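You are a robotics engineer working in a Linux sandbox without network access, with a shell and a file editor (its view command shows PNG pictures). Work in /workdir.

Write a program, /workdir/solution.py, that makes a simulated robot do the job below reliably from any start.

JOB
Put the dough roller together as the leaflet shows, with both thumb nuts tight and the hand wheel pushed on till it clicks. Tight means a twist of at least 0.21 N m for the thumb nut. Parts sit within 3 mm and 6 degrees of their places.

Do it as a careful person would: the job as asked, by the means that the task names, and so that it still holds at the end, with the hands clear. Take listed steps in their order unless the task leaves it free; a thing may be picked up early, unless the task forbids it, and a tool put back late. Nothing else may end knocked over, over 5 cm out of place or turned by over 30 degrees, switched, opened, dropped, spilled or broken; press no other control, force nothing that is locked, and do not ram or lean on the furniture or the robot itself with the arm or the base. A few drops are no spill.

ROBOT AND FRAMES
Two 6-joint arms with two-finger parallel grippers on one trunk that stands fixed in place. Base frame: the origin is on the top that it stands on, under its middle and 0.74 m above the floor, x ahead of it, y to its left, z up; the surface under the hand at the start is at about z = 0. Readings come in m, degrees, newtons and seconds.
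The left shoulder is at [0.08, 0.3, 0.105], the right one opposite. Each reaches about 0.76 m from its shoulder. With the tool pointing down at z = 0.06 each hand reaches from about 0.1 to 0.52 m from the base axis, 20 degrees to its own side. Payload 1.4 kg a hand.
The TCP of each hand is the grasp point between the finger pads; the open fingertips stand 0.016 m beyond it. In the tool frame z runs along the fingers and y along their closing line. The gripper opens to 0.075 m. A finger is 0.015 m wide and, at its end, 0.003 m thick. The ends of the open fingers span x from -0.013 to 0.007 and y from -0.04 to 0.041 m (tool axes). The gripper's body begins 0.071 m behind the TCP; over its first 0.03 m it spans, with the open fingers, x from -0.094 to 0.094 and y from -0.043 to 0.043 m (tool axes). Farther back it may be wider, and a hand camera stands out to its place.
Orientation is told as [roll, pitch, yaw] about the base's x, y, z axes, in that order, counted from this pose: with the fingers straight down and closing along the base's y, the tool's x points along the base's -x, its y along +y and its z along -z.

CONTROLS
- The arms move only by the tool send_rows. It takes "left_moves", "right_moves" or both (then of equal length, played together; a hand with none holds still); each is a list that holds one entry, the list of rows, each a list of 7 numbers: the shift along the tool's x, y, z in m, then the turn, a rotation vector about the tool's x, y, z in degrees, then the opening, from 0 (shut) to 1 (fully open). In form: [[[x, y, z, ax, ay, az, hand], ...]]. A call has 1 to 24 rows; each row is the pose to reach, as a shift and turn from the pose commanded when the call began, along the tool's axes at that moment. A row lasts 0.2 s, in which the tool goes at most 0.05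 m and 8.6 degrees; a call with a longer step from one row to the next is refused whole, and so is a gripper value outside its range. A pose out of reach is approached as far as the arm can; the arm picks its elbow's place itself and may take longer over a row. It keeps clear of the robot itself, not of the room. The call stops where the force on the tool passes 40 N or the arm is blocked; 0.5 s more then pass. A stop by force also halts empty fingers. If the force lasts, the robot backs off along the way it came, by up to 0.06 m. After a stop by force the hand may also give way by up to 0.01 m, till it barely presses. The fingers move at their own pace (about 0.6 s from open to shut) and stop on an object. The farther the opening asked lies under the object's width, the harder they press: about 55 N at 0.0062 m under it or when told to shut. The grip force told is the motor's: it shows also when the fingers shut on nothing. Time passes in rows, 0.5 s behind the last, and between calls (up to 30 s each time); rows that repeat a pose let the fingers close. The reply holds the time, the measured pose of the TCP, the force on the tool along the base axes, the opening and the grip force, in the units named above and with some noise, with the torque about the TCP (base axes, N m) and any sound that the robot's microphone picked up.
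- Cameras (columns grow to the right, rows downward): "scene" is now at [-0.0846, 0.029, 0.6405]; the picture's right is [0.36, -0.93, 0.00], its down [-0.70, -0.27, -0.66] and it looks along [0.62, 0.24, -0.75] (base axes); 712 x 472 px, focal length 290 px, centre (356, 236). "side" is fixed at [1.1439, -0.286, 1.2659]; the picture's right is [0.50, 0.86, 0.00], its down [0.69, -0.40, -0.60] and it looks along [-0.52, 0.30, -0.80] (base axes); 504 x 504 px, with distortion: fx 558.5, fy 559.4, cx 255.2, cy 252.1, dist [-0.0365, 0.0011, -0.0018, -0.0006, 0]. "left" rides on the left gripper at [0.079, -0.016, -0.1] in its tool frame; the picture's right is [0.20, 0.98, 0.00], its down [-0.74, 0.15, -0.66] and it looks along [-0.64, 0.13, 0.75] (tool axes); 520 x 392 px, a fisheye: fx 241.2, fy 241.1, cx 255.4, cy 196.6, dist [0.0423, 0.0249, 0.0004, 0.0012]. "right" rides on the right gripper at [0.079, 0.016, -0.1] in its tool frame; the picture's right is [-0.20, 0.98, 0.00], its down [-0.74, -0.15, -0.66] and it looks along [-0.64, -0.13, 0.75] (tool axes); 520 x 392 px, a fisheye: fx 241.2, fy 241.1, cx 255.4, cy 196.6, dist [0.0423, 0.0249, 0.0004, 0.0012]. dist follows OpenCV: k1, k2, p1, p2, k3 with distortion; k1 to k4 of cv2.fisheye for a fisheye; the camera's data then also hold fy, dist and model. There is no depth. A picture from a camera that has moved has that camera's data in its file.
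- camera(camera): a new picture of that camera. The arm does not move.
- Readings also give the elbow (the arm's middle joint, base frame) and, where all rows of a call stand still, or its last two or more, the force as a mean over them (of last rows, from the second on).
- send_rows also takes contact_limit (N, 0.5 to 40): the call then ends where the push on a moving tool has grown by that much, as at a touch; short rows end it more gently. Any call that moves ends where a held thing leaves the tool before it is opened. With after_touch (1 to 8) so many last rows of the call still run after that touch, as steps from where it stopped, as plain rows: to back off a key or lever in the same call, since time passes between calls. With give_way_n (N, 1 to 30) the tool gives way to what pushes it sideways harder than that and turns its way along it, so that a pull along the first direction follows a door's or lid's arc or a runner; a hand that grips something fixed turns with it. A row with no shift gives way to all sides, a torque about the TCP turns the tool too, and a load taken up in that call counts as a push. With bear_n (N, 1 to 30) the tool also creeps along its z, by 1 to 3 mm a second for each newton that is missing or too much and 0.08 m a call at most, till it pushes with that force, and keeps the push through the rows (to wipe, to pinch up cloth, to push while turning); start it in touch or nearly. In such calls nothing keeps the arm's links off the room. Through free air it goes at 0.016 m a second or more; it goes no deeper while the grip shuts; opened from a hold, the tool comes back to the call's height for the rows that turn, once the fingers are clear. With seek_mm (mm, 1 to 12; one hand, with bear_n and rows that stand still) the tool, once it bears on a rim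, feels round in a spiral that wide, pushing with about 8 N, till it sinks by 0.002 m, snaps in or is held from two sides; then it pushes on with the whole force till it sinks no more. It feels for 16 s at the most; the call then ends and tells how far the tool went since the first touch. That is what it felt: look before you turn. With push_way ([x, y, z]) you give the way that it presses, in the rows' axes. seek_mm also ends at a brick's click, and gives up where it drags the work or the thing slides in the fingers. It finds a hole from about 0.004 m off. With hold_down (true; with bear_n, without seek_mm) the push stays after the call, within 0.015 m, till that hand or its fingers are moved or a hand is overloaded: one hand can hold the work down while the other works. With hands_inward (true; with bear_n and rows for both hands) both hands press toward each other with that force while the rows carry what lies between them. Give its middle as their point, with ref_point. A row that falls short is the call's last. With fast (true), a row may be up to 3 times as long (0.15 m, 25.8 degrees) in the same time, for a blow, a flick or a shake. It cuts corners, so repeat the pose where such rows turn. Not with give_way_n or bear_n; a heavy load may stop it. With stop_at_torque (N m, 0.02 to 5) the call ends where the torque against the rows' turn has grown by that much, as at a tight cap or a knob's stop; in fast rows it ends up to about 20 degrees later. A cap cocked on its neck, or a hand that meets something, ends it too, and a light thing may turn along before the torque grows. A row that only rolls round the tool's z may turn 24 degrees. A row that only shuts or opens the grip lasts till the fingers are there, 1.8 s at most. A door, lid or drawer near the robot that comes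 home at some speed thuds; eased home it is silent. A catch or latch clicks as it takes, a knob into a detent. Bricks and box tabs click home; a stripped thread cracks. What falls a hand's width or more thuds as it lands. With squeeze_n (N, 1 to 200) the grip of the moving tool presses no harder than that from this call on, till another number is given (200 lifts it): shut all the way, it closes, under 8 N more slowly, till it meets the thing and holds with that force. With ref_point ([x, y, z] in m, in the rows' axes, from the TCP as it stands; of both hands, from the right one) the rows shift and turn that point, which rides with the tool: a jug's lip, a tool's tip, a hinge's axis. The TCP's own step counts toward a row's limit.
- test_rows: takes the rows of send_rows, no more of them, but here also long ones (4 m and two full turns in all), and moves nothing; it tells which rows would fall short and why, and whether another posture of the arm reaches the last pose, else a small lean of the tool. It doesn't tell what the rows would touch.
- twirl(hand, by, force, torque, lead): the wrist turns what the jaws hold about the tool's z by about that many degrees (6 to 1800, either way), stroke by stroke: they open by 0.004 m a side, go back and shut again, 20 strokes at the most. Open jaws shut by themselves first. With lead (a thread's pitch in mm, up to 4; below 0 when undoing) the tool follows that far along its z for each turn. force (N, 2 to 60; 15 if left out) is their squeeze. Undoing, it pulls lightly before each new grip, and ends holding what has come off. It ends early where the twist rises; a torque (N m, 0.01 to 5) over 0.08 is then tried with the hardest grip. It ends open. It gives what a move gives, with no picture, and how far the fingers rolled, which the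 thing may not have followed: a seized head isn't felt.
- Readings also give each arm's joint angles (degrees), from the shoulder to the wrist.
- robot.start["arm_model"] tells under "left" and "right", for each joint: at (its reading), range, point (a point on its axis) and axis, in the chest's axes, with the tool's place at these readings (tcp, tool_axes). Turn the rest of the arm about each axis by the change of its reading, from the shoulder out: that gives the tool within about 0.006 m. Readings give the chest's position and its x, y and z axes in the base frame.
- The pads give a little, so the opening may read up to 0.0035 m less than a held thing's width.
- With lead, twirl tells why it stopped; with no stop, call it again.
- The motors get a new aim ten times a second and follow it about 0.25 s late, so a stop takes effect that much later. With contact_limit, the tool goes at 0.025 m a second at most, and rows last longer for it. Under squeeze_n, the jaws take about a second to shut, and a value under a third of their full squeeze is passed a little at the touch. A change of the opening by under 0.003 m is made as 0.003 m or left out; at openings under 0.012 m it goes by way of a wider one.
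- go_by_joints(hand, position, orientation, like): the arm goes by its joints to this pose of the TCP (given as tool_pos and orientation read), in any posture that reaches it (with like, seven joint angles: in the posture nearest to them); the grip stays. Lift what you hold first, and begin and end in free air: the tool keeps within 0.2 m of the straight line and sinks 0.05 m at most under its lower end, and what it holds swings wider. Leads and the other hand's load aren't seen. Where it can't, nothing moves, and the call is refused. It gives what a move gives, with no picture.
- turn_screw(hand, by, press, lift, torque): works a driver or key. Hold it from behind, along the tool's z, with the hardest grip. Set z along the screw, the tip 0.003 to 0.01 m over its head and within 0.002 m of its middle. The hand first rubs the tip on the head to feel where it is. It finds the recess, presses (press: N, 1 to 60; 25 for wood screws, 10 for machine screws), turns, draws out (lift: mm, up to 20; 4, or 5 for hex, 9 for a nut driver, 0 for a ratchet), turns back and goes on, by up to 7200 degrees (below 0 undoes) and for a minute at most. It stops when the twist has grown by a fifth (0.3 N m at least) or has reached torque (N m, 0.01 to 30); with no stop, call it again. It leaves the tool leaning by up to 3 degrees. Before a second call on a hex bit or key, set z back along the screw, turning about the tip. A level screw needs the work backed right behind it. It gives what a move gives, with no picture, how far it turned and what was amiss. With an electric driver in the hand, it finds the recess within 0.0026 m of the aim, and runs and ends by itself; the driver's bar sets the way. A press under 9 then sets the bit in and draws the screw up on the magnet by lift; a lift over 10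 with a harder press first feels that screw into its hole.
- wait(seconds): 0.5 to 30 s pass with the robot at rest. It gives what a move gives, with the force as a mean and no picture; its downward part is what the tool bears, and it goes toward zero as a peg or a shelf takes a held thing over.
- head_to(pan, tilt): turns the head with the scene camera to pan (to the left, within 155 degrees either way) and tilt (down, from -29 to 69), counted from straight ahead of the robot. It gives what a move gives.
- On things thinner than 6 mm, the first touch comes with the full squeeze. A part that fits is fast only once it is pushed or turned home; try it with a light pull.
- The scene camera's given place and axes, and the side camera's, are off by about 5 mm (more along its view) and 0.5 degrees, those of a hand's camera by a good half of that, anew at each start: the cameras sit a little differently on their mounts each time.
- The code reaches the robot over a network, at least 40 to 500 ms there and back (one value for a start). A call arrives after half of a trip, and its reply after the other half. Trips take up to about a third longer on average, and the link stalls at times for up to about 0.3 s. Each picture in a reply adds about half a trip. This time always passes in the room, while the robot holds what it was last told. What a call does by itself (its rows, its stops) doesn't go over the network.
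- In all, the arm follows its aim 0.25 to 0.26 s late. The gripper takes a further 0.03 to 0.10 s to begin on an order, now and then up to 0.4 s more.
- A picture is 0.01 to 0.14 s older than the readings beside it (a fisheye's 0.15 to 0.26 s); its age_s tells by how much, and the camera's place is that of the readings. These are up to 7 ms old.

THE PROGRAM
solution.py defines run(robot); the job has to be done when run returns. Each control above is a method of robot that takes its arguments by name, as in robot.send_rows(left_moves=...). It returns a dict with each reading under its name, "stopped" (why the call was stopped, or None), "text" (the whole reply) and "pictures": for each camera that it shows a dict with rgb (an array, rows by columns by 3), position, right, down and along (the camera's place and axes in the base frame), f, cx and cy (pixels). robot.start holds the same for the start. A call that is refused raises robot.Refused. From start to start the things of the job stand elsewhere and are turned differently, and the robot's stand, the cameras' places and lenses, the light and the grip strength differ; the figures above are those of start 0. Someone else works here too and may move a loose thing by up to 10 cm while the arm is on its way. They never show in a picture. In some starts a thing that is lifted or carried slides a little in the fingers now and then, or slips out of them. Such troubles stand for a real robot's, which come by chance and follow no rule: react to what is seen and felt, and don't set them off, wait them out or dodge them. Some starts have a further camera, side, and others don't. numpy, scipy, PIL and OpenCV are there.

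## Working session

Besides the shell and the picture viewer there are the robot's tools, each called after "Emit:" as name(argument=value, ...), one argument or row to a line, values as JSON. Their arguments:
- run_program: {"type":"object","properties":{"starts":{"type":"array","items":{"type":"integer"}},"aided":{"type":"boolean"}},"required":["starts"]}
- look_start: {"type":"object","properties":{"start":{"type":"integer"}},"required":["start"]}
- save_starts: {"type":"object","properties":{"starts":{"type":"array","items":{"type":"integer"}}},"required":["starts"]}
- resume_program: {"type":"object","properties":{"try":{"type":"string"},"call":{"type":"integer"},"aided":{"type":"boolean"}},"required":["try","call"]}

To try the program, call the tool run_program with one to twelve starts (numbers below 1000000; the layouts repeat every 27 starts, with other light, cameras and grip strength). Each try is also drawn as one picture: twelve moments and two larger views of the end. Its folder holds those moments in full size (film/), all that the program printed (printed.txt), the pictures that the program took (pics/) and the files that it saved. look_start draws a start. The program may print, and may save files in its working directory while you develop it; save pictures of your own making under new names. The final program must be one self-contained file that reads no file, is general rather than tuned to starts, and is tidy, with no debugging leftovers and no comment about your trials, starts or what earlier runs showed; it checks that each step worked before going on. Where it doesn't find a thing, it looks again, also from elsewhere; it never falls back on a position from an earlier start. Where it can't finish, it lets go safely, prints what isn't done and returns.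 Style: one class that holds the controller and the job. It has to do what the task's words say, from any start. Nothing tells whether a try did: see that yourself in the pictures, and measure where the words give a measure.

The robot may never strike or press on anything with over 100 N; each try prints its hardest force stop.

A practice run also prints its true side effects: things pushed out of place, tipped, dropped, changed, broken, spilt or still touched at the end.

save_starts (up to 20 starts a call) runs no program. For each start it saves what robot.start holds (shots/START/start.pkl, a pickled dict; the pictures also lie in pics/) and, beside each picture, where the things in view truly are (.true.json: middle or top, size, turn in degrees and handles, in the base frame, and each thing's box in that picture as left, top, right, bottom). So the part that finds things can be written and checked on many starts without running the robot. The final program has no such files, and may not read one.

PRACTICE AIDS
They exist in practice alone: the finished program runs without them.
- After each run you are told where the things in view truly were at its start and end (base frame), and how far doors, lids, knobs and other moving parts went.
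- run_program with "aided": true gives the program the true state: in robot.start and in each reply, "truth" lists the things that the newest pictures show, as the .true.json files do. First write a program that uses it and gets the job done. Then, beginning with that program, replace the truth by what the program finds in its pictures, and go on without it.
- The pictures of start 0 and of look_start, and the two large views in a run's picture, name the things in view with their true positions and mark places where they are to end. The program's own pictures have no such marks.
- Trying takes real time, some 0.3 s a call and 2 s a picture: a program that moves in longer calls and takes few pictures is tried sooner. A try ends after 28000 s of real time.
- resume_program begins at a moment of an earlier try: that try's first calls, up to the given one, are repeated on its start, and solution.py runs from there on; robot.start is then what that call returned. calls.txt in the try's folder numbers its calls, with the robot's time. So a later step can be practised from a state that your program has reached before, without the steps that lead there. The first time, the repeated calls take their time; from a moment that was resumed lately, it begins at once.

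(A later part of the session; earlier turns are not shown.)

```bash
cd /workdir; cat src/f_control.py
```

```text
# ---------------------------------------------------------------- the controller and the job

PLAY = rad([0.5, 1.1, 1.0, 1.2, 1.1, 0.8])          # how far a joint's aim must lead before friction lets it go
SCATTER = rad([0.15, 0.2, 0.3, 0.15, 0.1, 0.1])     # how exactly a joint then stops
STIFFNESS = np.array([80.0, 80, 80, 10, 10, 10])    # N m per radian
STEADY = np.r_[rad([1.5, 1.2, 1.2, 3.5, 2, 2]), 0.006, 0.006]   # how far an arm's joints and its foot may be off
PASSING = np.r_[[0.0015] * 3, rad([0.35] * 3)]                  # and its tool on top of that, anew in each posture
UNKNOWN = dict(error=np.zeros(14), doubt=np.diag(np.r_[STEADY, PASSING] ** 2), sighted=np.zeros(6))
LIFT, UNFOLD, FOLD = np.array([[0, -1, 0, 0, 0, 0], [0, 0, -1, 0, 0, 0], [0, -0.5, 1, -0.5, 0, 0]])
TOUCH, GRIP_PLAY, NARROW, MARGIN, HOVER = 0.0015, 0.0035, 0.012, 0.02, 0.045
STROKE_STEP = 7.0                                   # degrees between the grasps round a nut
TWIST, WRIST_DRAG = 0.45, 0.25                      # N m: what a nut is given, and what friction adds to the reading
TROUBLES = RuntimeError, InterruptedError, ValueError


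class Assembler:
    def __init__(self, robot):
        self.robot = robot
        self.arms = [Record(name=name, side=side, held=None, failed=[], looked=[], opening=FULL_OPENING, calibrated=False,
                            lead=np.array([-PLAY, PLAY]), **UNKNOWN)
                     for name, side in (("left", 1), ("right", -1))]
        self.things, self.fitted, self.fixtures, self.mistaken = [], [], [], []
        self.frame, self.built, self.places, self.upset = None, SHAPES["frame"], PLACES, set()
        self.snapped = self.blocked = False
        self.take(robot.start)

    # ------------------------------------------------------------ where the arms are
    # A posture holds the joints as the motors read them. `error` is what the cameras show them to be off by.

    def take(self, reply):
        self.reply = reply
        self.snapped |= "snap" in reply.get("text", "")
        for arm in self.arms:
            R = Rotation.from_euler("xyz", reply[arm.name + "_orientation"], degrees=True).as_matrix() @ DOWN
            arm.q, arm.width = inverse(arm.side, pose(R, reply[arm.name + "_tool_pos"])), reply[arm.name + "_width"]
            arm.overstretched = rad(reply[arm.name + "_joint angles"][3]) < CRANK

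    def tool(self, arm, q=None):
        T = forward(arm.side, (arm.q if q is None else q) + arm.error[:6])[0]
        return shift([*arm.error[6:8], 0]) @ T @ twist(arm.error[8:])

    def posture(self, arm, T):
        return inverse(arm.side, shift([*-arm.error[6:8], 0]) @ T @ twist(-arm.error[8:])) - arm.error[:6]

    def motion(self, arm, point, q=None):
        """How each joint moves and turns a point that rides with the tool."""
        return jacobian(arm.side, (arm.q if q is None else q) + arm.error[:6], point - [*arm.error[6:8], 0])

    def balls(self, arm, q, width):
        T, points, axes = forward(arm.side, q + arm.error[:6])
        hand = hand_balls(arm.side, width)
        P = apply(T @ twist(arm.error[8:]), hand[..., :3])
        hand = np.concatenate([P, 0 * P[..., :1] + hand[..., 3:]], -1)
        return np.concatenate([hand, link_balls(points, axes)], -2) + [*arm.error[6:8], 0, 0]

    def obstacles(self, without=None):
        return self.fixtures + [(SHAPES[t.kind], t.pose) for t in self.things + self.fitted
                                if t is not without and not any(t is arm.held for arm in self.arms)]

    def room(self, arm, q, width, without=None, floor=-0.006):
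        """For each posture, how far the arm and what it holds stay from everything else."""
        balls, hand = self.balls(arm, q, width), hand_balls(arm.side, width)
        T, points, axes = forward(arm.side, q)
        rooms = [((points[..., 4, :] - points[..., 0, :]) * np.cross(axes[..., 1, :], Z)).sum(-1) - 0.06,
                 room_at_bases(apply(T, hand[..., :3]), hand[..., 3])]
        if arm.held and arm.held is not without:
            P, links = SHAPES[arm.held.kind].P, link_balls(points, axes)[..., :10, None, :]
            P = apply(self.tool(arm, q) @ arm.held.grip, P[::len(P) // 250 + 1])
            rooms += [room_at_bases(P, -0.02), (norm(P[..., None, ::3, :] - links[..., :3], axis=-1) - links[..., 3]).min((-1, -2))]
            balls = np.concatenate([balls, np.concatenate([P, 0 * P[..., :1]], -1)], -2)
        rooms.append(room_for(balls[..., :3], balls[..., 3], self.obstacles(without)))
        return np.minimum(np.min(rooms, 0), room_below(balls) - floor)

    # ------------------------------------------------------------ moving

    def bend(self, arm, q, force, point):
        """How far the aim must lie beyond a posture for this force at a point."""
        return np.asarray(force) @ self.motion(arm, point, q)[:3] / STIFFNESS

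    def sag(self, arm, q):
        if not arm.held:
            return 0 * q
        return self.bend(arm, q, 9.8 * HANDLING[arm.held.kind].mass * Z, (self.tool(arm, q) @ arm.held.grip)[:3, 3])

    def rest(self, arm, q):
        """The aim at which no joint wants to leave a posture."""
        return q + arm.lead.mean(0) + self.sag(arm, q)

    def set_aim(self, arm, aim):
        """Sends the arm to a posture by its joints. False if that is refused."""
        T, like = forward(arm.side, aim)[0], np.array(self.reply[arm.name + "_joint angles"])
        arm.aim, like[[1, 3, 4]] = aim, np.degrees(aim[1:4])
        angles = Rotation.from_matrix(T[:3, :3] @ DOWN).as_euler("xyz", degrees=True).tolist()
        try:
            self.take(self.robot.go_by_joints(hand=arm.name, position=T[:3, 3].tolist(), orientation=angles, like=like.tolist()))
        except self.robot.Refused:
            return False
        return True

    def anchor(self, arm):
        """Sets the aim anew where the arm stands, or just above if that is refused, since rows count from the aim.

        An elbow that has passed its straight position comes back as the stretched arm swings down."""
        q = np.clip(self.rest(arm, arm.q), LOW + 0.01, HIGH - 0.01)
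        for elbow, lift in rad([(8, 8), (14, 8), (14, 4), (14, 0), (30, 0)]) if arm.overstretched else ():
            self.set_aim(arm, np.minimum(q + (elbow - q[2]) * FOLD + lift * LIFT, HIGH - 0.05))
        aims = np.clip(q + np.outer(np.arange(0, 0.2, 0.02), LIFT + UNFOLD), LOW + 0.01, HIGH - 0.01)
        if not any(self.set_aim(arm, aim) for aim in aims):
            raise RuntimeError(f"the {arm.name} arm is stuck")

    def play(self, arm, aims, pace=1.0, **options):
        """Leads the arm's aim through these joint angles. False if something stopped it."""
        rows = [arm.aim]
        for aim in np.clip(aims, LOW + 0.002, HIGH - 0.002):
            T = forward(arm.side, np.linspace(rows[-1], aim, 9))[0]
            steps = gap(T[:-1], T[1:])
            count = 8 * max(norm(steps[:, :3], axis=1).max() / 0.047, norm(steps[:, 3:], axis=1).max() / rad(8.2),
                            np.abs(aim - rows[-1]).max() / rad(80)) / pace
            rows += list(np.linspace(rows[-1], aim, int(count) + 2)[1:])
        for first in range(1, len(rows), 24):
            part = np.array(rows[first - 1:first + 24])
            T = forward(arm.side, part)[0]
            steps = gap(np.eye(4), inv(T[0]) @ T[1:])
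            moves = np.column_stack([steps[:, :3], np.degrees(steps[:, 3:]), [arm.opening / FULL_OPENING] * len(steps)])
            self.take(self.robot.send_rows(**{arm.name + "_moves": [moves.tolist()]}, **options))
            arm.aim, self.blocked = part[-1], bool(self.reply["stopped"])
            stopped = self.blocked or "out of reach" in self.reply["text"] or arm.overstretched
            for each in self.arms if stopped else ():
                self.anchor(each)
            self.mind_grip(arm)
            if stopped:
                return False
        return True

    def mind_grip(self, arm):
        """Breaks off what is being done if the fingers no longer have their part."""
        if arm.held and arm.width < arm.held.width - GRIP_PLAY:
            arm.held.pose = self.tool(arm) @ arm.held.grip
            self.lose(arm.held)
            arm.held = None
            raise InterruptedError("a part was lost")

    def follow(self, arm, path, pace=1.0, pause=0, relax=True, free=True):
        """Goes through postures, leading each joint by its play, and relaxes at the end."""
        aims, last, way = [], arm.q, np.zeros(6)
        for q in path:
            before, way = way, np.where(np.abs(q - last) > rad(0.03), np.sign(q - last), 0)
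            lead = arm.lead.mean(0) + way * (arm.lead[1] - arm.lead[0]) / 2
            if (way != before).any() and (pause or not aims):
                aims.append(last + lead + self.sag(arm, last))
            aims += [q + lead + self.sag(arm, q)] * (1 + pause)
            last, run = q, np.abs(q - last)
        aims += [aims[-1]] * (3 - pause) + [self.rest(arm, last)] * relax
        arrived = self.play(arm, aims, pace)
        if arrived and free:
            miss = np.clip(last - arm.q, -0.025, 0.025) * (run > rad(0.6)) * (0.2 if run.max() < rad(25) else 0.07)
            lead = arm.lead + miss * [1 + (way < 0), 1 + (way > 0)]
            arm.lead = np.clip(lead, [-2.6 * PLAY, 0.1 * PLAY], [-0.1 * PLAY, 2.6 * PLAY])
        return arrived

    def glide(self, arm, T, pace=0.5, **options):
        """Takes the tool straight to a pose."""
        start = self.tool(arm)
        path = self.posture(arm, between(start, T, int(norm(T[:3, 3] - start[:3, 3]) / 0.02) + 1))
        return self.follow(arm, path, pace, **options)

    def trim(self, arm, T, point, tolerance, tries=3):
        """Brings the tool to a pose with as few joints as will do. `point` (tool frame) is what has to be right.

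        Friction allows no small steps, so a joint takes a run-up for them. True if the tool had to be moved."""
        scale = 1 / np.sqrt(np.diag(tolerance))
        for done in range(tries):
            here = self.tool(arm) @ shift(point)
            miss = gap(here, T @ shift(point)) * scale
            J, options = self.motion(arm, here[:3, 3]) * scale[:, None], []
            for used in np.array(list(product((False, True), repeat=6))):
                change = np.zeros(6)
                change[used] = np.linalg.solve(J[:, used].T @ J[:, used] + 400 * np.eye(used.sum()), J[:, used].T @ miss)
                change = np.clip(arm.q + change, LOW + 0.02, HIGH - 0.02) * used - arm.q * used
                options.append((norm(miss - J @ change) ** 2 + norm(J * SCATTER * used) ** 2 + 0.5 * used.any(), change))
            change = min(options, key=lambda option: option[0])[1]
            if np.abs(miss).max() < 1 or not change.any():
                return done > 0
            run_up = -np.sign(change) * rad(0.8) * (np.abs(change) < rad(0.7))
            if not self.follow(arm, [arm.q + run_up] * int(run_up.any()) + [arm.q + change], pause=1):
                break
        return True

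    def route(self, arm, goal):
        """Postures that lead to the goal clear of everything: straight, over the top, or by a detour."""
        start, random, floors = arm.q, np.random.default_rng(0), np.array([[0], [0.028]])
        ends = self.room(arm, np.array([start, goal]), arm.opening, floor=floors)
        ups = [(q, LIFT if q[1] > 0.15 or q[2] < 1.1 else UNFOLD) for q in (start, goal)]

        def shortfall(path):
            q = np.vstack([np.linspace(a, b, int(np.abs(b - a).max() / 0.025) + 2) for a, b in zip([start] + path, path)])
            P = self.tool(arm, q)[:, :3, 3]
            gone = np.r_[0, np.cumsum(norm(np.diff(P, axis=0), axis=1))]
            need = np.minimum(MARGIN, np.minimum(ends[:, :1] + 0.15 * gone, ends[:, 1:] + 0.15 * (gone[-1] - gone)) - 0.002)
            return (need - self.room(arm, q, arm.opening, floor=floors)).max()

        def routes():
            yield [goal]
            for lifts in sorted(product(range(5), repeat=2), key=sum)[1:]:
                yield [q + rad(10) * lift * up for (q, up), lift in zip(ups, lifts) if lift] + [goal]
            for lift, tuck in product((0.05, 0.3), ([-40, 115, 85], [-65, 110, 85])):
                first, second = (np.r_[q[0], rad(tuck), q[4:]] for q in (start, goal))
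                yield [start + lift * LIFT, first, second, goal + lift * LIFT, goal]
            for _ in range(150):
                via = [q + random.uniform(5, 35) * rad(up + random.normal(size=6) * [0.3, 0.2, 0.5, 0.7, 0.5, 0.7]) for q, up in ups]
                yield [np.clip(q, LOW + 0.05, HIGH - 0.05) for q in via] + [goal]

        best = (np.inf, None)
        for count, path in enumerate(routes()):
            best = min(best, (shortfall(path), path), key=lambda option: option[0])
            if best[0] <= (0.003 if count > 28 else 0):
                break
        return best[1]

    def back_off(self, arm):
        """Moves the arm a little, to where it has the most room."""
        steps = rad(5) * np.array(list(product([0], *[(-2, -1, 0, 1, 2)] * 3, [0], [0])))
        ways = np.clip(arm.q + np.multiply.outer([0.3, 1], steps), LOW + 0.03, HIGH - 0.03)
        room = self.room(arm, ways, arm.opening).sum(0) - 0.01 * norm(steps, axis=1)
        self.follow(arm, [ways[1, room.argmax()]])

    def move(self, arm, goal):
        """Goes to a posture by a free route. False if it doesn't get there."""
        for _ in range(3):
            if np.abs(arm.q - goal).max() > 0.06 and not self.follow(arm, self.route(arm, np.clip(goal, LOW, HIGH)), pause=1):
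                if self.blocked:
                    return False
                if np.abs(arm.q - goal).max() < 0.15:
                    break
                self.back_off(arm)
        return np.abs(arm.q - goal).max() < 0.15

    def travel(self, arm, goal):
        """The same, once the other arm is out of the way."""
        other = self.arms[arm is self.arms[0]]
        aside = other.q[0] * other.side > 1.2 and self.tool(other)[2, 3] > 0.18
        return (aside or self.move(other, rad([100 * other.side, 20, 62, 80, 0, 0]))) and self.move(arm, goal)

    def parked(self, arm, heading=75):
        return rad([heading * arm.side, -15, 95, 82, 0, 0])

    def set_fingers(self, arm, opening):
        arm.opening = min(opening, FULL_OPENING)
        self.play(arm, [arm.aim] * 2)

    def relax(self, arm):
        self.play(arm, [self.rest(arm, arm.q)])

    def rise(self, arm, height, way=Z):
        """Moves the tool straight up, or as nearly so as the joints allow."""
        if not self.glide(arm, shift(height * way) @ self.tool(arm)):
            self.follow(arm, [arm.q + LIFT * height / 0.4], 0.5)

    # ------------------------------------------------------------ looking

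    def look(self, arm):
        return self.hand_view(arm, self.robot.camera(camera=arm.name)["pictures"][arm.name])

    def hand_view(self, arm, picture):
        view = view_of(picture)
        hide_hand(view, arm.side, arm.width, arm.mount)
        view.pose, view.tints = self.tool(arm) @ arm.mount, tints_of(view)
        return view

    def look_round(self, pan, tilt):
        self.take(self.robot.head_to(pan=pan, tilt=tilt))
        return self.robot.camera(camera="scene")["pictures"]["scene"]

    def scene_view(self, picture):
        view = view_of(picture)
        for arm in self.arms:
            hide_balls(view, self.balls(arm, arm.q, arm.width))
        view.tints = tints_of(view)
        return view

    def screens(self, arm, view, without):
        """What may hide a thing in this view, in the camera's frame."""
        eye = inv(view.pose)
        screens = [(shape, eye @ T) for shape, T in self.obstacles() if T is not without and shape is not SHAPES["leaflet"]]
        return screens + ([(SHAPES[arm.held.kind], inv(arm.mount) @ arm.held.grip)] if arm and arm.held else [])

    def sight(self, arm, view, shape, T, doubt, enough, support=25):
        """Fits a thing that stands at about T, and learns from it how far the arm's readings are off."""
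        keep = np.r_[[1] * 8, [np.exp(-4 * norm(arm.q - arm.sighted) ** 2)] * 6]
        arm.doubt = np.outer(keep, keep) * arm.doubt + np.diag((1.1 - keep ** 2) * np.r_[0.03 * STEADY, PASSING] ** 2)
        arm.error, arm.sighted = keep * arm.error, arm.q
        view.pose = self.tool(arm) @ arm.mount
        steady = np.kron(np.eye(2), T[:3, :3].T) @ np.column_stack([self.motion(arm, T[:3, 3]), np.eye(6)[:, :2]])
        H = -np.hstack([steady, adjoint(inv(T) @ self.tool(arm))])
        expected, spread = inv(view.pose) @ T, H @ arm.doubt @ H.T + doubt
        found = seek(view, shape, expected, spread, self.screens(arm, view, T))
        if found.quality < enough or found.support < support:
            return None
        gain = arm.doubt @ H.T @ np.linalg.inv(spread)
        arm.error = arm.error + gain @ gap(np.eye(4), inv(expected) @ found.pose)
        arm.doubt = arm.doubt - gain @ (spread - np.linalg.inv(found.information + np.linalg.inv(spread))) @ gain.T
        view.pose = self.tool(arm) @ arm.mount
        return view.pose @ found.pose

    def sight_frame(self, arm, view):
        """Whether a view shows the frame. If it isn't where it is expected, the arm's error is learnt anew.

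        That takes a clear view of much of it, since a corner alone fits in more ways than one."""
        exact, fresh = variance(0.05, 0.05, 0.05, 0.01, 0.01, 0.01), Record(**vars(arm) | UNKNOWN)
        if arm.calibrated and self.sight(arm, view, self.built, self.frame, exact, 0.5) is not None:
            return True
        seen = self.sight(fresh, view, self.built, self.frame, exact, 0.65, 400) is not None
        if seen:
            arm.error, arm.doubt, arm.sighted, arm.calibrated = fresh.error, fresh.doubt, fresh.sighted, True
        view.pose = self.tool(arm) @ arm.mount
        return seen

    def sight_held(self, arm, view):
        """Finds how the held part sits in the fingers."""
        thing, close = arm.held, Record(**vars(view) | {"free": view.whole})
        close.sees = lambda P: past_fingers(apply(arm.mount, P), arm.mount[:3, 3], arm.width)
        others, carry = [(other, inv(view.pose) @ T) for other, T in self.obstacles()], adjoint(inv(thing.grip))
        found = seek(close, SHAPES[thing.kind], inv(arm.mount) @ thing.grip, carry @ HANDLING[thing.kind].slip @ carry.T, others)
        if found.quality > 0.53:
            thing.grip = arm.mount @ found.pose

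    def outlook(self, arm, tools, point, thing):
        """How steeply the hand's camera looks down on a point from each tool pose: a sine, or -1 if something is in between."""
        rays = (tools @ arm.mount)[:, :3, 3] - point
        P = apply(inv(tools), point[None])[:, 0]
        right, down, along = apply(inv(arm.mount), P).T
        clear = past_fingers(P, arm.mount[:3, 3], FULL_OPENING)
        clear &= (np.abs(right) < 1.2 * along) & (np.abs(down + 0.17 * along) < 0.6 * along)
        for shape, T in self.obstacles(thing):
            clear &= ray_hits(shape, apply(inv(T), point), rays @ T[:3, :3]).min(1) > 1
        return np.where(clear, unit(rays)[:, 2], -1)

    def look_at(self, thing):
        """Takes a hand to where its camera has a good view of a thing's place. Gives that arm."""
        point = apply(thing.pose, SHAPES[thing.kind].centre) + 0.015 * Z
        tools, merits = shift(point) @ VANTAGES, []
        for arm in self.arms:
            far = norm((tools @ arm.mount)[:, :3, 3] - point, axis=1)
            outlook = 5 * self.outlook(arm, tools, point, thing) - 15 * far - 3 * likeness(tools, arm.looked)
            few = np.argsort(-outlook - self.ease(arm, tools))[:300]
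            merit = outlook[few] + self.merit(arm, tools[few], FULL_OPENING, None, -0.012)
            merits.append((merit.max(), arm, tools[few[merit.argmax()]]))
        merit, arm, tool = max(merits, key=lambda way: way[0])
        if np.isfinite(merit):
            arm.opening = FULL_OPENING
            self.travel(arm, self.posture(arm, tool))
            arm.looked.append(tool)
        return arm
```

```bash
cd /workdir; cat tmp/c17.py; echo ------; cat dev/fake.py; echo -----; cat dev/ed.py; echo ----; cat tmp/c12.py; echo ----; cat dev/build.py
```

```text
exec(open('dev/fake.py').read())
A,_=state('tmp/s162_144.pkl');t=A.things[-1];how=TIPPING['bearing']
_plan=A.plan
def plan(thing,how,gives):
    for arm,(stops,m) in zip(A.arms,gives):
        take=A.taking(arm,thing,how,thing.pose,how.skews)
        print(arm.name,'place',stops[0][:3,3],'gives',np.isfinite(m).sum(),m.max(),'takes',np.isfinite(take.merit).sum(),take.merit.max())
        for n in np.flatnonzero(np.isfinite(m)|np.isfinite(take.merit)):
            if abs(how.grasps[n][0,1])>.5: print('    ',n,how.grasps[n][:3,2].round(2),how.grasps[n][:3,1].round(),(apply(how.grasps[n],TIP)*1e3).round(),'give %.1f take %.1f'%(m[n],take.merit[n]))
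    st,room=A.stops(thing,HEADINGS@lie_of(thing));print(len(st),np.unique(st[::16,:2,3].round(2),axis=0).tolist())
    return _plan(thing,how,gives)
A.plan=plan
print(t.pose);p=A.moving(t,True);print(p.merit)
------
exec(open('/workdir/dev/lib.py').read())
def reading(qs):
    d={'stopped':None}
    for (n,side),q in zip((('left',1),('right',-1)),qs):
        T=forward(side,q)[0];d[n+'_tool_pos']=T[:3,3];d[n+'_orientation']=Rotation.from_matrix(T[:3,:3]@DOWN).as_euler('xyz',degrees=True);d[n+'_width']=.075;d[n+'_joint angles']=[0,0,0,90,0,0,0]
    return d
PARK=[rad([135,10,75,70,0,0]),rad([-60,-10,85,70,0,0])]
def world(st):
    A=Assembler(Record(start=reading(PARK)));ps=[picture(f) for f in scenes(st)[-3:]]
    f=A.find_frame(ps[0]);vs=[A.scene_view(p) for p in ps];l=A.find_leaflet(vs[0])
    for v in (vs[1],vs[0],vs[2]): A.survey(v)
    return A,vs,f,l
def campose(p): return pose(rot(rotvec(np.array([p['right'],p['down'],p['along']]).T)),p['position'])
def replay010():
    d=pickle.load(open('/workdir/shots/0/start.pkl','rb'));A=Assembler(Record(start=d));A.find_frame(d['pictures']['scene'])
    for arm in A.arms:
        arm.told=inv(forward(arm.side,arm.q)[0])@campose(d['pictures'][arm.name]);arm.mount=find_mount(view_of(d['pictures'][arm.name]),arm.side,.075)[0]
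    return A
def shot(A,path,width):
    p=picture(path);arm=A.arms['right' in path];arm.q=inverse(arm.side,campose(p)@inv(arm.told));arm.width=width
    A.robot=Record(camera=lambda camera:{'pictures':{camera:p}});return arm,A.look(arm)
def state(f):
    A=Assembler(Record(start=reading(PARK)));n,d,extra=pickle.load(open(glob.glob(f)[0],'rb'))
    d["fixtures"] = [(SHAPES[s] if isinstance(s, str) else s, T) for s, T in d["fixtures"]];vars(A).update(d);[vars(t).setdefault("fallen",False) for t in A.things+A.fitted];[vars(a).setdefault("calibrated",True) for a in A.arms];return A,extra
def shots_of(run):
    "call number -> picture path"
    calls=[int(l.split()[0]) for l in open(f'/workdir/runs/{run}/calls.txt') if 'camera' in l and l.split()[0].isdigit()]
    pics=sorted((f[:-4] for f in glob.glob(f'/workdir/runs/{run}/pics/*.png') if '/000_' not in f),key=lambda f:int(f.split('/')[-1].split('_')[0]))
    assert len(calls)==len(pics),(len(calls),len(pics))
    return dict(zip(calls,pics))
-----
def sub(f,a,b,n=1):
    p='/workdir/'+f if '/' in f else __import__('glob').glob('/workdir/src/'+f+'_*.py')[0]
    s=open(p).read();assert s.count(a)==n,(f,s.count(a),a[:80]);open(p,'w').write(s.replace(a,b))
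def method(f,name,new):
    import re
    p=__import__('glob').glob('/workdir/src/'+f+'_*.py')[0];s=open(p).read()
    m=re.search(r'^    def %s\(.*?(?=^    def |^    # ---|^def |\Z)'%name,s,re.S|re.M);assert m,name
    tail=m[0][len(m[0].rstrip('\n')):]
    open(p,'w').write(s[:m.start()]+(new.strip('\n')+tail if new.strip() else '')+s[m.end():])
----
exec(open('dev/fake.py').read())
R='runs/049_start172/pics/'
MMDEG = np.array([1e3] * 3 + [180 / np.pi] * 3)
_seek=seek
def seek(*a,**k):
    global F;F=_seek(*a,**k);F.view,F.shape=a[:2];return F
_fit=fit;FITS=[]
def fit(*a,**k):
    FITS.append(_fit(*a,**k));return FITS[-1]
d=pickle.load(open('shots/172/start.pkl','rb'))
A=Assembler(Record(start=d));A.find_frame(picture(R+'000_scene'));print(A.frame[:3,3],np.degrees(yaw_of(A.frame)))
for arm in A.arms:
    arm.told=inv(forward(arm.side,arm.q)[0])@campose(d['pictures'][arm.name])
    arm.mount=find_mount(view_of(picture(R+'000_'+arm.name)),arm.side,arm.width);print(gap(arm.told,arm.mount)*MMDEG)
def name(n): return glob.glob(R+f'{n:03d}_[lr]*.png')[0][:-4] if n else R+'000_left'
def sf(n,w):
    arm,v=shot(A,name(n),w);ok=A.sight_frame(arm,v);print(n,ok,'%.2f %d'%(F.quality,F.support),np.degrees(arm.error[:6]).round(1),(arm.error[6:8]*1e3).round(1),(arm.error[8:]*MMDEG).round(1));return arm,v
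sf(0,.075);sf(9,.075)
for kind,seats in STEPS[:4]:
    for s in seats: A.built=joined(A.built,SHAPES[kind],s[:3,3]);A.fitted.append(Record(kind=kind,pose=A.frame@s))
for n in (252,): sf(n,.075)

seat=STEPS[4][1][0];cap=Record(kind='cap',pose=A.frame@seat,fallen=True);A.things.append(cap);ims=[]
for n,w in ((273,.025),(275,.025),(279,.025),(282,.025),(284,.025),(289,.075),(291,.075),(296,.022),(308,.075),(314,.022),(345,.075),(350,.075)):
    arm,v=sf(n,w);others=A.screens(arm,v,cap.pose)
    if w==.025: v.free=v.whole;v.sees=lambda P: past_fingers(apply(arm.mount, P), arm.mount[:3, 3], arm.width)
    fs=[_fit(v,SHAPES['cap'],inv(v.pose)@A.frame@shift([x,0,h])@seat@turned(Y,[t])[0],variance(2,1,3,2,5,2),others) for h in np.arange(0.0,.06 if w==.025 else .027,.004) for t in (-24,-16,-8,0,8,16,24) for x in (-.003,0,.003)]
    fs.sort(key=lambda f:-f.quality)
    for f in fs[:2]: print('    q %.2f n %d'%(f.quality,f.support),(gap(seat,inv(A.frame)@v.pose@f.pose)*MMDEG).round(1))
    print('    tip',(apply(inv(A.frame@seat)@A.tool(arm),TIP)*1e3).round(1))
    ims.append(draw(v,[(SEATED['cap'],fs[0].pose)],4,25))
sheet(ims,4,'tmp/m.jpg')
----
"""python3 dev/build.py [parts=N] [resume=state.pkl] [script=file] [v=1] | final"""
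import sys,glob,base64
o=dict(a.split('=') for a in sys.argv[1:] if '=' in a)
s=''.join(open(f).read() for f in sorted(glob.glob('/workdir/src/*.py')))
if 'final' not in sys.argv:
    s+=open('/workdir/dev/harness.py').read()
    s+='\nPARTS, VERBOSE, RESUME = %s, %s, %r\n'%(o.get('parts',99),o.get('v',0),base64.b64encode(open(glob.glob(o['resume'])[0],'rb').read()).decode() if 'resume' in o else None)
    import pickle
    only={}
    for item in o.get('only','').split(';'):
        if item:
            st,kinds=item.split(':');d=pickle.load(open(f'/workdir/shots/{st}/start.pkl','rb'))
            only[tuple(round(v,3) for v in d['left_tool_pos']+d['right_tool_pos'])]=kinds.split(',')
    s+='ONLY = %r\nCAP = %s\n'%(only,o.get('cap',2400))
    if 'script' in o: s+=open(o['script']).read()
compile(s,'s','exec');open('/workdir/solution.py','w').write(s)
```

```bash
cd /workdir; cat src/c_models.py; cat tmp/c9.py; cat dev/harness.py
```

```text
# ---------------------------------------------------------------- the things, in millimetres
# Each is modelled as it sits in the roller: x away from the robot, y along the rollers to the gears, z up.

CHEEK, STUD, PLATE_X, PLATE_Y = 116.0, 28.2, 67.9, 80.5
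SLOT_FLOOR, POST_TOP, STUD_TOP, PIN_TOP, REST_TOP, REST_PIN_TOP = 50.0, 138.1, 161.2, 147.5, 77.8, 89.0
BRASS_HEIGHT, BLUE_HEIGHT, NUT_SEAT = 20.0, 47.5, 146.2


def frame_solids():
    solids = [box(-104, 104, -140, 140, 1, 6.2, WHITE)]
    for s in (-1, 1):
        solids += [box(-39.6, 39.6, s * 108, s * 123.7, 6.2, SLOT_FLOOR, RED, 0.4),
                   box(s * 34.6, s * 39.9, -108, 108, 6.2, 39.3, RED, 0.5),
                   rod(2, STUD, s * CHEEK, 3.9, POST_TOP, STUD_TOP), rod(2, -STUD, s * CHEEK, 3.6, POST_TOP, PIN_TOP, weight=0.3)]
        for r in (-1, 1):
            solids += [box(r * 15.7, r * 39.6, s * 108, s * 123.7, SLOT_FLOOR, POST_TOP, RED, 0.4),
                       box(r * 48.4, r * 88.5, s * 72.8, s * 88.4, 6.2, REST_TOP, PLAIN, 0.6),
                       rod(2, r * PLATE_X, s * PLATE_Y, 3, REST_TOP, REST_PIN_TOP)]
    return solids


def block_solids(height, tint, grooves):
    return ([box(-14.4, 14.4, -8.8, 8.8, 0, height, tint, 0.3)]
            + [box(-20.4, 20.4, s * 8.8, s * 12.7, 0, height, tint, 0.3) for s in (-1, 1)]
            + [rod(1, 0, z, 6.5, -12.7, 12.7, cut=True) for z in grooves])


def roller_solids(stub):
    return [rod(1, 0, 0, 22.2, -90.1, 90.1, WHITE), rod(1, 0, 0, 13, -98.3, 98.3), rod(1, 0, 0, 5.9, -stub, 133.5),
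            rod(1, 0, 0, 25.5, 133.5, 141.7, BLACK, 0.05)]


def bridge_solids():
    solids = [box(-11.1, 11.1, -104, 104, 3.6, 8, WHITE, 0.5), box(-10.4, 10.4, -69.8, 69.8, 8, 22.2, BLACK, 1.8)]
    for s in (-1, 1):
        solids += [box(-40, 40, s * 104, s * 128, 0, 8, WHITE, 0.5)]
        solids += [rod(2, r * STUD, s * CHEEK, 4.8, 0, 8, cut=True) for r in (-1, 1)]
    return solids


def wheel_shape(*knob):
    """Seen edge on, only the short ends of its outline tell how far off the wheel is, so they count more and all has to fit."""
    solids = [rod(1, 0, 0, 42.2, -8, 8, RED), rod(1, 0, 0, 16, -9.5, 9.5, RED, 0.1), *knob]
    hollows = [rod(1, 0, 0, *size, weight=0.1, cut=True) for size in ((7.3, -9.5, 9.5), (33.9, 7, 8), (33.9, -8, -7))]
    shape = shape_of(solids + hollows, 0.0015)
    shape.weight[shape.flank != 0] *= 4
    shape.weight[shape.P[:, 1] < -0.035] = 4
    shape.good_fit = 1.0
    return shape


SHAPES = {
    "frame": shape_of(frame_solids()),
    "bearing": shape_of(block_solids(BRASS_HEIGHT, BRASS, [BRASS_HEIGHT]), 0.001),
    "cap": shape_of(block_solids(BRASS_HEIGHT, BRASS, [0]), 0.001),
    "block": shape_of(block_solids(BLUE_HEIGHT, BLUE, [0, BLUE_HEIGHT]), 0.001),
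    "drive roller": shape_of(roller_solids(154.5) + [rod(1, 0, 0, 8.5, -136.5, -132.5)]),
    "upper roller": shape_of(roller_solids(134.5)),
    "bridge": shape_of(bridge_solids(), 0.0015),
    "nut": shape_of([rod(2, 0, 0, 15.1, 6.25, 18, BLACK), rod(2, 0, 0, 9.9, 0, 6.25, weight=0.5),
                     rod(2, 0, 0, 4.8, 0, 18, cut=True)], 0.001),
    "plate": shape_of([box(-27.5, 27.5, -95.7, 95.7, 0, 12, WHITE, 0.3)]
                      + [rod(2, 0, s * PLATE_Y, 4.5, 0, 12, cut=True) for s in (-1, 1)], 0.0015),
    "wheel": wheel_shape(rod(1, 0, 33.5, 8, -35.3, -8, BLACK, 0.3)),
    "tin": shape_of([rod(2, 0, 0, 66, 0, 164, weight=0.5), rod(2, 0, 0, 67.5, 155, 164), rod(2, 0, 0, 66.4, 48, 108),
                     rod(2, 0, 0, 12, 164, 178)], 0.005),
    "mast": shape_of([rod(2, 0, 0, 62, 0, 650)], 0.05),
    "cradle": shape_of([box(-45, 45, -110, 110, -34, -28)] + [box(-45, 45, s * 110, s * 122, -34, -4) for s in (-1, 1)], 0.05),
    "stand": shape_of([box(-38, 38, -24, 24, -52, -46), box(-30, 30, -13, 13, -46, -26)], 0.05),
    "leaflet": shape_of([box(0, 3, -212, 212, 0, 303, WHITE)], 0.006),
}

# What is sought of a part in its seat: there the wheel may turn, and its knob be anywhere.
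SEATED = SHAPES | {"wheel": wheel_shape()}

# How each thing stands before it is handled, above its place on the table.
RESTS = {kind: np.eye(4) for kind in SHAPES} | {
    "drive roller": shift(0.034 * Z), "upper roller": shift(0.034 * Z), "wheel": shift(0.052 * Z),
    "leaflet": pose(rot(rad(30) * Y))}

# How things may lie on the bare table: the blocks upright, on one of four sides, or upside down.
# A bearing that is upside down is a cap.
BLOCKS = ("bearing", "cap", "block")
SIDES = rot(np.array([0 * X, X, Y, -X, -Y, 2 * Y]) * np.pi / 2)
LIES = {kind: pose(SIDES, np.outer(np.abs(SIDES[:, 2]) @ SHAPES[kind].extent, Z)) @ shift(-SHAPES[kind].centre) for kind in BLOCKS}
LIES |= {kind: shift([0.023 * ("roller" in kind) * Z]) for kind in SHAPES if kind not in BLOCKS}
FLIPS = {kind: pose(rot(np.pi * Y), 2 * SHAPES[kind].centre) for kind in SHAPES}

# The turn about the upright after which a thing looks the same, or within which it is sought.
PERIODS = {"nut": 0.1, "bearing": np.pi, "cap": np.pi, "block": np.pi, "plate": np.pi, "bridge": np.pi,
           "frame": np.pi, "leaflet": np.pi}

# The left hand's camera in the tool frame, and its fingers' outlines from their inner faces. The right is mirrored.
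MOUNT = pose(Rotation.from_matrix([[0.20282, -0.73845, -0.64308], [0.97922, 0.15315, 0.13296],
                                   [0.0003, -0.65669, 0.75416]]).as_matrix(), [0.07905, -0.0161, -0.1001])
FINGERS = np.array([
    [[5.6, 24.3, -68.0], [7.1, 22.7, -49.3], [7.1, 7.1, -12.4], [7.3, 2.5, 12.9],
     [-4.0, 0.3, 15.3], [-19.7, 0.5, -2.1], [-45.7, 2.0, -33.2], [-80.0, 2.0, -68.0]],
    [[6.6, -25.0, -61.5], [6.8, -24.9, -54.4], [6.6, -7.4, -12.3], [7.1, -2.8, 11.7],
     [-3.0, 0.2, 14.4], [-20.8, -0.3, -2.9], [-51.7, -1.9, -46.6], [-80.0, -2.0, -68.0]]]) / 1e3
FULL_OPENING = 0.075


exec(open('dev/fake.py').read())
import re,copy
cv2.setNumThreads(1)
_seek=seek
def seek(*a,**k):
    global F;F=_seek(*a,**k);return F
MMDEG = np.array([1e3] * 3 + [180 / np.pi] * 3)
every=int(sys.argv[1]);tot=acc=bad=0
for run in sys.argv[2:]:
    run=run.split('/')[-1]
    try: pics=shots_of(run)
    except AssertionError: continue
    if not os.path.exists(f'runs/{run}/data.pkl'): continue
    DATA=pickle.load(open(f'runs/{run}/data.pkl','rb'))
    states=sorted(glob.glob(f'runs/{run}/s[0-9]*.pkl'));cur=None;lines=open(f'runs/{run}/log.txt').read().splitlines();k=0
    for i,l in enumerate(lines):
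        m=re.match(r'\s*(\d+)\s+sight (\w+) (built|frame) q ([\d.]+) n (\d+) (None|\[.*?\]) err \[(.*?)\] \[(.*?)\] \[(.*?)\]',l)
        if not m or int(m[1]) not in pics: continue
        n=int(m[1]);failed=m[6]=='None';k+=1
        if not failed and (not every or k%every): continue
        ss=[s for s in states if int(s.split('/')[-1][1:5])<n]
        if not ss: continue
        if ss[-1]!=cur:
            cur=ss[-1];A,_=state(cur);A.built=SHAPES['frame']
            for t in A.fitted[:len(A.fitted)-any(w in cur for w in('screw','tighten','push'))]: A.built=joined(A.built,SHAPES[t.kind],(inv(A.frame)@t.pose)[:3,3])
            held={a.name:a.held for a in A.arms}
        arm=A.arms[m[2]=='right'];holding=' held ' in lines[i-1]
        arm.held=held[arm.name] if holding else None
        if holding and arm.held is None: continue
        arm.error=np.r_[rad(np.array(m[7].split(),float)),np.array(m[8].split(),float)/1e3,np.array(m[9].split(),float)/MMDEG]
        q=[d[5] for d in DATA if d[1]==arm.side and d[0]<=n][-1];arm.told=inv(forward(arm.side,q)[0])@campose(picture(pics[n]))
        arm,v=shot(A,pics[n],arm.held.width-.001 if holding else .048 if 'screw' in cur or 'tighten' in cur else .022 if 'push' in cur else .075)
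        T0=A.tool(arm);arm.calibrated=False
        ok=A.sight_frame(arm,v);g=gap(T0,A.tool(arm))*MMDEG;tot+=1;acc+=ok
        wrong=ok and (norm(g[:3])>2.5 or norm(g[3:])>1.5);bad+=wrong
        if wrong or failed and ok: print(run,n,arm.name,cur.split('_')[-1],'holding',holding,'was',m[4],m[5],'failed',failed,'now %.2f %d'%(F.quality,F.support),g.round(1),flush=True)
print(tot,acc,bad)


# ================= dev harness
import pickle, base64, time, traceback, functools
np.set_printoptions(suppress=True, linewidth=200, precision=2)
MMDEG = np.array([1e3] * 3 + [180 / np.pi] * 3)
LOG = Record(calls=0, depth=0, view=None, drawn=[], t0=time.time(), parts=0, A=None, extra=None, texts=[], fits=[], plays=False, screwing=False, file=open('log.txt', 'w'))
COLS = [(0, 255, 0), (0, 255, 255), (255, 0, 255), (255, 255, 0)]


def say(*a):
    print("%4d" % LOG.calls + "  " * LOG.depth, *a, flush=True, file=LOG.file)
    if a[0] in ("END", "LOST", "STOPPED", "TEXT", "tighten", "HUNT", "PUSH"):
        print("%4d" % LOG.calls, *a, flush=True)


class Counted:
    def __init__(self, robot):
        self.r, self.start, self.Refused = robot, robot.start, robot.Refused

    def __getattr__(self, name):
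        def call(**k):
            out = getattr(self.r, name)(**k)
            LOG.calls += 1
            if out.get("clock", 0) > CAP:
                raise KeyboardInterrupt
            if out.get("stopped"):
                say("STOPPED", name, out["stopped"])
            if "out of reach" in out.get("text", ""):
                say("REACH", [l for l in out["text"].splitlines() if "out of reach" in l])
            for l in out.get("text", "").splitlines():
                if l.strip() and "joints allow" not in l and "out of reach" not in l and not l.startswith(("clock", "left_", "right_", "chest", "head pan", "stops so far", "hardest press")) and name != "camera" and not l.startswith("stopped"):
                    say("TEXT", name, l[:200])
                    LOG.texts.append(l)
            return out
        return call


def overlay(view, shape, T, col):
    if LOG.view is not view.rgb:
        LOG.view, LOG.im = view.rgb, cv2.resize(view.rgb, None, fx=2, fy=2, interpolation=cv2.INTER_CUBIC)
    P = edges_in(view, shape, T)[0]
    if len(P):
        for u in (project(view, apply(T, P)) + .5) * 2 - .5:
            cv2.circle(LOG.im, (int(round(u[0])), int(round(u[1]))), 0, COLS[col], -1)
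    cv2.imwrite("o%04d.jpg" % LOG.calls, (LOG.im[::-1, ::-1] if view.fisheye else LOG.im)[..., ::-1], [1, 88])


def traced(name, before=None, after=None):
    f = getattr(Assembler, name)

    def g(self, *a, **k):
        memo = before(self, *a, **k) if before else None
        LOG.depth += 1
        try:
            out = f(self, *a, **k)
        finally:
            LOG.depth -= 1
        if after:
            after(self, out, memo, *a, **k)
        return out
    setattr(Assembler, name, g)


def dump(A, tag):
    kinds = {id(s): k for k, s in SHAPES.items()}
    d = {k: v for k, v in vars(A).items() if k not in ("robot", "reply", "fixtures", "get_ready", "built")}
    d["fixtures"] = [(kinds.get(id(s)) or s, T) for s, T in A.fixtures]
    pickle.dump((LOG.calls, d, LOG.extra), open("s%04d_%s.pkl" % (LOG.calls, tag.replace(" ", "")), "wb"))


_fit = fit
def fit(*a, **k):
    LOG.fit = _fit(*a, **k)
    LOG.fits = LOG.fits[-30:] + [LOG.fit]
    return LOG.fit


_seek = seek
def seek(*a, **k):
    LOG.fit = _seek(*a, **k)
    return LOG.fit


def force(A, arm):
    return "F %s w %.1f" % (np.round(A.reply[arm.name + "_ft_force"], 0), arm.width * 1e3)


def a_sight(A, out, memo, arm, view, shape, T, doubt, enough, support=25):
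    kind = next((k for k, s in SHAPES.items() if s is shape), "built")
    if support > 25:
        if not LOG.fit.support:
            return
        kind += "-afresh"
    say("sight", arm.name, kind, "q %.2f n %d" % (LOG.fit.quality, LOG.fit.support), None if out is None else gap(T, out) * MMDEG,
        "err", np.degrees(arm.error[:6]), arm.error[6:8] * 1e3, arm.error[8:] * MMDEG)
    overlay(view, shape, inv(view.pose) @ (T if out is None else out), 2 * (out is None))


def a_held(A, out, memo, arm, view):
    say("held", "q %.2f n %d" % (LOG.fit.quality, LOG.fit.support), gap(memo, arm.held.grip) * MMDEG)
    overlay(Record(**vars(view) | {"free": view.whole}), SHAPES[arm.held.kind], inv(arm.mount) @ arm.held.grip, 1)


DATA, DOWN4 = [], pose(DOWN)
def a_play(A, out, memo, arm, *a, **k):
    DATA.append((LOG.calls, arm.side, arm.held and arm.held.kind, arm.held and arm.held.grip, memo, arm.q, arm.aim, A.reply[arm.name + "_ft_force"], A.reply[arm.name + "_torque"]))
    if LOG.plays:
        say("step", "yaw %.1f" % np.degrees(yaw_of(A.tool(arm) @ DOWN4)), force(A, arm), A.reply[arm.name + "_grip_force"], A.reply[arm.name + "_torque"], np.degrees(arm.aim - arm.q))
traced("play", lambda A, arm, *a, **k: arm.q, a_play)


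def a_follow(A, out, memo, arm, path, *a, **k):
    if VERBOSE:
        say("follow", arm.name, len(path), "moved", np.degrees(path[-1] - memo), "miss", np.degrees(arm.q - path[-1]), force(A, arm))


def b_part(A, kind, seat):
    LOG.extra = None
    dump(A, kind)
    if LOG.parts >= PARTS:
        raise KeyboardInterrupt
    LOG.parts += 1
    say("=====", kind, seat[:3, 3] * 1e3, "clock", A.reply["clock"], "real %.0f" % (time.time() - LOG.t0))


def b_pick(A, p):
    say("pick", p.arm.name, p.thing.kind, "at", p.thing.pose[:3, 3] * 1e3, "yaw %.0f" % np.degrees(yaw_of(p.thing.pose)), "merit %.2f" % p.merit,
        "z", p.grasp[:3, 2], "up", p.thing.pose[2, :3], "stop", None if p.last else (p.goal[:2, 3], p.goal[2, :3]))


def b_put(A, arm, seat):
    LOG.extra = (arm.name, seat)
    dump(A, "put")
    say("put_in")


def a_down(A, out, memo, arm, seat):
    say("let_down", out, "at", gap(A.frame @ seat, A.tool(arm) @ arm.held.grip) * MMDEG if arm.held else None, force(A, arm))


traced("sight", None, a_sight)
traced("sight_held", lambda A, arm, view: arm.held.grip, a_held)
traced("follow", lambda A, arm, *a, **k: arm.q, a_follow)
traced("fit_part", b_part)
traced("pick", b_pick, lambda A, out, m, p: say("picked", out, force(A, p.arm)))
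traced("put_in", b_put, lambda A, out, m, *a: say("put", out))
def b_inspect(A, *a):
    LOG.fits = []
def a_inspect(A, out, memo, arm, thing, seat, heights, *a):
    fits = LOG.fits[-len(heights):]
    best = max(fits, key=lambda f: f.quality + 0.1 * (f is fits[0]))
    say("inspect", thing.kind, "q", np.array([f.quality for f in fits]), "n %d" % best.support, None if out is None else gap(seat, out) * MMDEG)
    overlay(LOG.last, SHAPES[thing.kind], best.pose, 1)
traced("inspect", b_inspect, a_inspect)
traced("hand_view", None, lambda A, out, *a: setattr(LOG, "last", out))
traced("wiggle", lambda A, arm, seat, h: say("wiggle from", gap(A.frame @ seat, A.tool(arm) @ arm.held.grip) * MMDEG, force(A, arm)))
traced("check", None, lambda A, out, m, *a: say("check", out))
traced("shove", lambda A, t, r: say("shove", t.pose[:2, 3] * 1e3), lambda A, out, m, *a: say("pulled", out))
traced("travel", None, lambda A, out, m, arm, goal: out or say("TRAVEL FAILED", np.degrees(goal), np.degrees(arm.q)))
traced("put_down", lambda A, *a: say("put_down"))
traced("let_go", lambda A, *a: say("let_go"))
traced("let_down", lambda A, arm, seat: say("let_down from", gap(A.frame @ seat, A.tool(arm) @ arm.held.grip) * MMDEG), a_down)
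traced("trim", lambda A, arm, T, point, *a: gap(A.tool(arm) @ shift(point), T @ shift(point)) * MMDEG,
       lambda A, out, m, arm, T, point, *a: say("trim", out, m, "->", gap(A.tool(arm) @ shift(point), T @ shift(point)) * MMDEG))
traced("route", None, lambda A, out, m, arm, goal: say("route", arm.name, len(out), "to", np.degrees(goal).round(0)))
traced("survey", lambda A, *a, **k: len(A.things), lambda A, out, n, *a, **k: n != len(A.things) and say("known", " ".join("%s(%d,%d)" % (t.kind[:5], *t.pose[:2, 3] * 1e3) for t in A.things)))
traced("search", lambda A, kinds: say("search", kinds[:2]), lambda A, out, m, kinds: say("missing", {k: A.missing([k]) for k in kinds if A.missing([k])}))
traced("find_tins", None, lambda A, *a: say("tins", [(T[:2, 3] * 1e3).round() for s, T in A.fixtures if s is SHAPES["tin"]]))
traced("mind_grip", lambda A, arm: arm.held and arm.width < arm.held.width - GRIP_PLAY and say("LOST", arm.held.kind, "w %.1f" % (arm.width * 1e3), "at", A.tool(arm)[:3, 3] * 1e3))
traced("look_at", lambda A, t: say("look_at", t.kind, t.pose[:3, 3] * 1e3))
traced("hunt", lambda A, t: say("HUNT", t.kind, t.pose[:3, 3] * 1e3))
traced("push", lambda A, t, p, f: say("PUSH", t.kind, p * 1e3))
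traced("confirm", None, lambda A, out, m, arm, t: say("confirm", out, t.kind, t.sure, t.pose[:3, 3] * 1e3, "up", t.pose[2, :3]))
traced("choose", lambda A, *a: time.process_time(), lambda A, out, m, *a: say("chose merit %.1f reach %.1f in %.1f s" % (out.merit, out.reach, time.process_time() - m)))
traced("stroke", None, lambda A, out, m, arm, nut: say("stroke", arm.name, len(out) * STROKE_STEP, out[0][:3, 2] if len(out) else None))
traced("tighten", lambda A, *a: (dump(A, "tighten"), setattr(LOG, "plays", True)), lambda A, out, m, *a: (say("tighten", out), setattr(LOG, "plays", False)))
traced("press", lambda A, arm, f: A.tool(arm), lambda A, out, m, arm, f: say("press", f, "moved", gap(m, A.tool(arm)) * MMDEG, A.snapped))
traced("relax", lambda A, arm: LOG.screwing and say("turned", force(A, arm), A.reply[arm.name + "_grip_force"], A.reply[arm.name + "_torque"], np.degrees(arm.aim - arm.q)))
traced("screw", lambda A, *a: (dump(A, "screw"), setattr(LOG, "screwing", True)), lambda A, *a: setattr(LOG, "screwing", False))
traced("push_on", lambda A, *a: dump(A, "push"))

_fit_part, _screw, _push = Assembler.fit_part, Assembler.screw, Assembler.push_on
SEEN = {}
def d_fit_part(A, kind, seat):
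    n = SEEN[kind] = SEEN.get(kind, -1) + 1
    done = [t for t in A.fitted if t.kind == kind]
    if n < len(done):
        return done[n]
    if A.only is None or kind.split()[0] in A.only:
        return _fit_part(A, kind, seat)
    return Record(pose=shift(-5 * Z), done=True)
def d_after(f):
    def g(A, thing, seat):
        global TWIST
        if thing is not None and not getattr(thing, "done", False):
            if A.only and "strip" in A.only and SEEN["nut"] == 1:
                TWIST = 1.2
            out = f(A, thing, seat)
            thing.done = True
            return out
        return 0
    return g
Assembler.fit_part, Assembler.screw, Assembler.push_on = d_fit_part, d_after(_screw), d_after(_push)


def run(robot):
    A = LOG.A = Assembler(Counted(robot))
    A.only = None
    if ONLY and "left_tool_pos" in robot.start:
        here = np.r_[robot.start["left_tool_pos"], robot.start["right_tool_pos"]]
        key = min(ONLY, key=lambda k: norm(here - k))
        A.only = ONLY[key] if norm(here - key) < 0.002 else None
        say("only", A.only)
    try:
        if RESUME:
            LOG.calls, d, extra = pickle.loads(base64.b64decode(RESUME))
            d["fixtures"] = [(SHAPES[s] if isinstance(s, str) else s, T) for s, T in d["fixtures"]]
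            vars(A).update(d)
            A.get_ready = lambda: None
            if "left_tool_pos" in robot.start:
                A.take(robot.start)
            else:
                A.take(A.robot.wait(seconds=0.5))
            script(A, extra)
        else:
            A.work()
    except KeyboardInterrupt:
        say("dev stop")
    except Exception:
        traceback.print_exc(file=__import__("sys").stdout)
    LOG.extra = None
    dump(A, "end")
    pickle.dump(DATA, open("data.pkl", "wb"))
    say("END fitted", len(A.fitted), "clock", A.reply["clock"], "real %.0f" % (time.time() - LOG.t0))


def script(A, extra):
    if extra:
        arm = next(a for a in A.arms if a.name == extra[0])
        thing = arm.held
        A.put_in(arm, extra[1]) and A.check(arm, thing, extra[1], 0.55)
    A.work()
```

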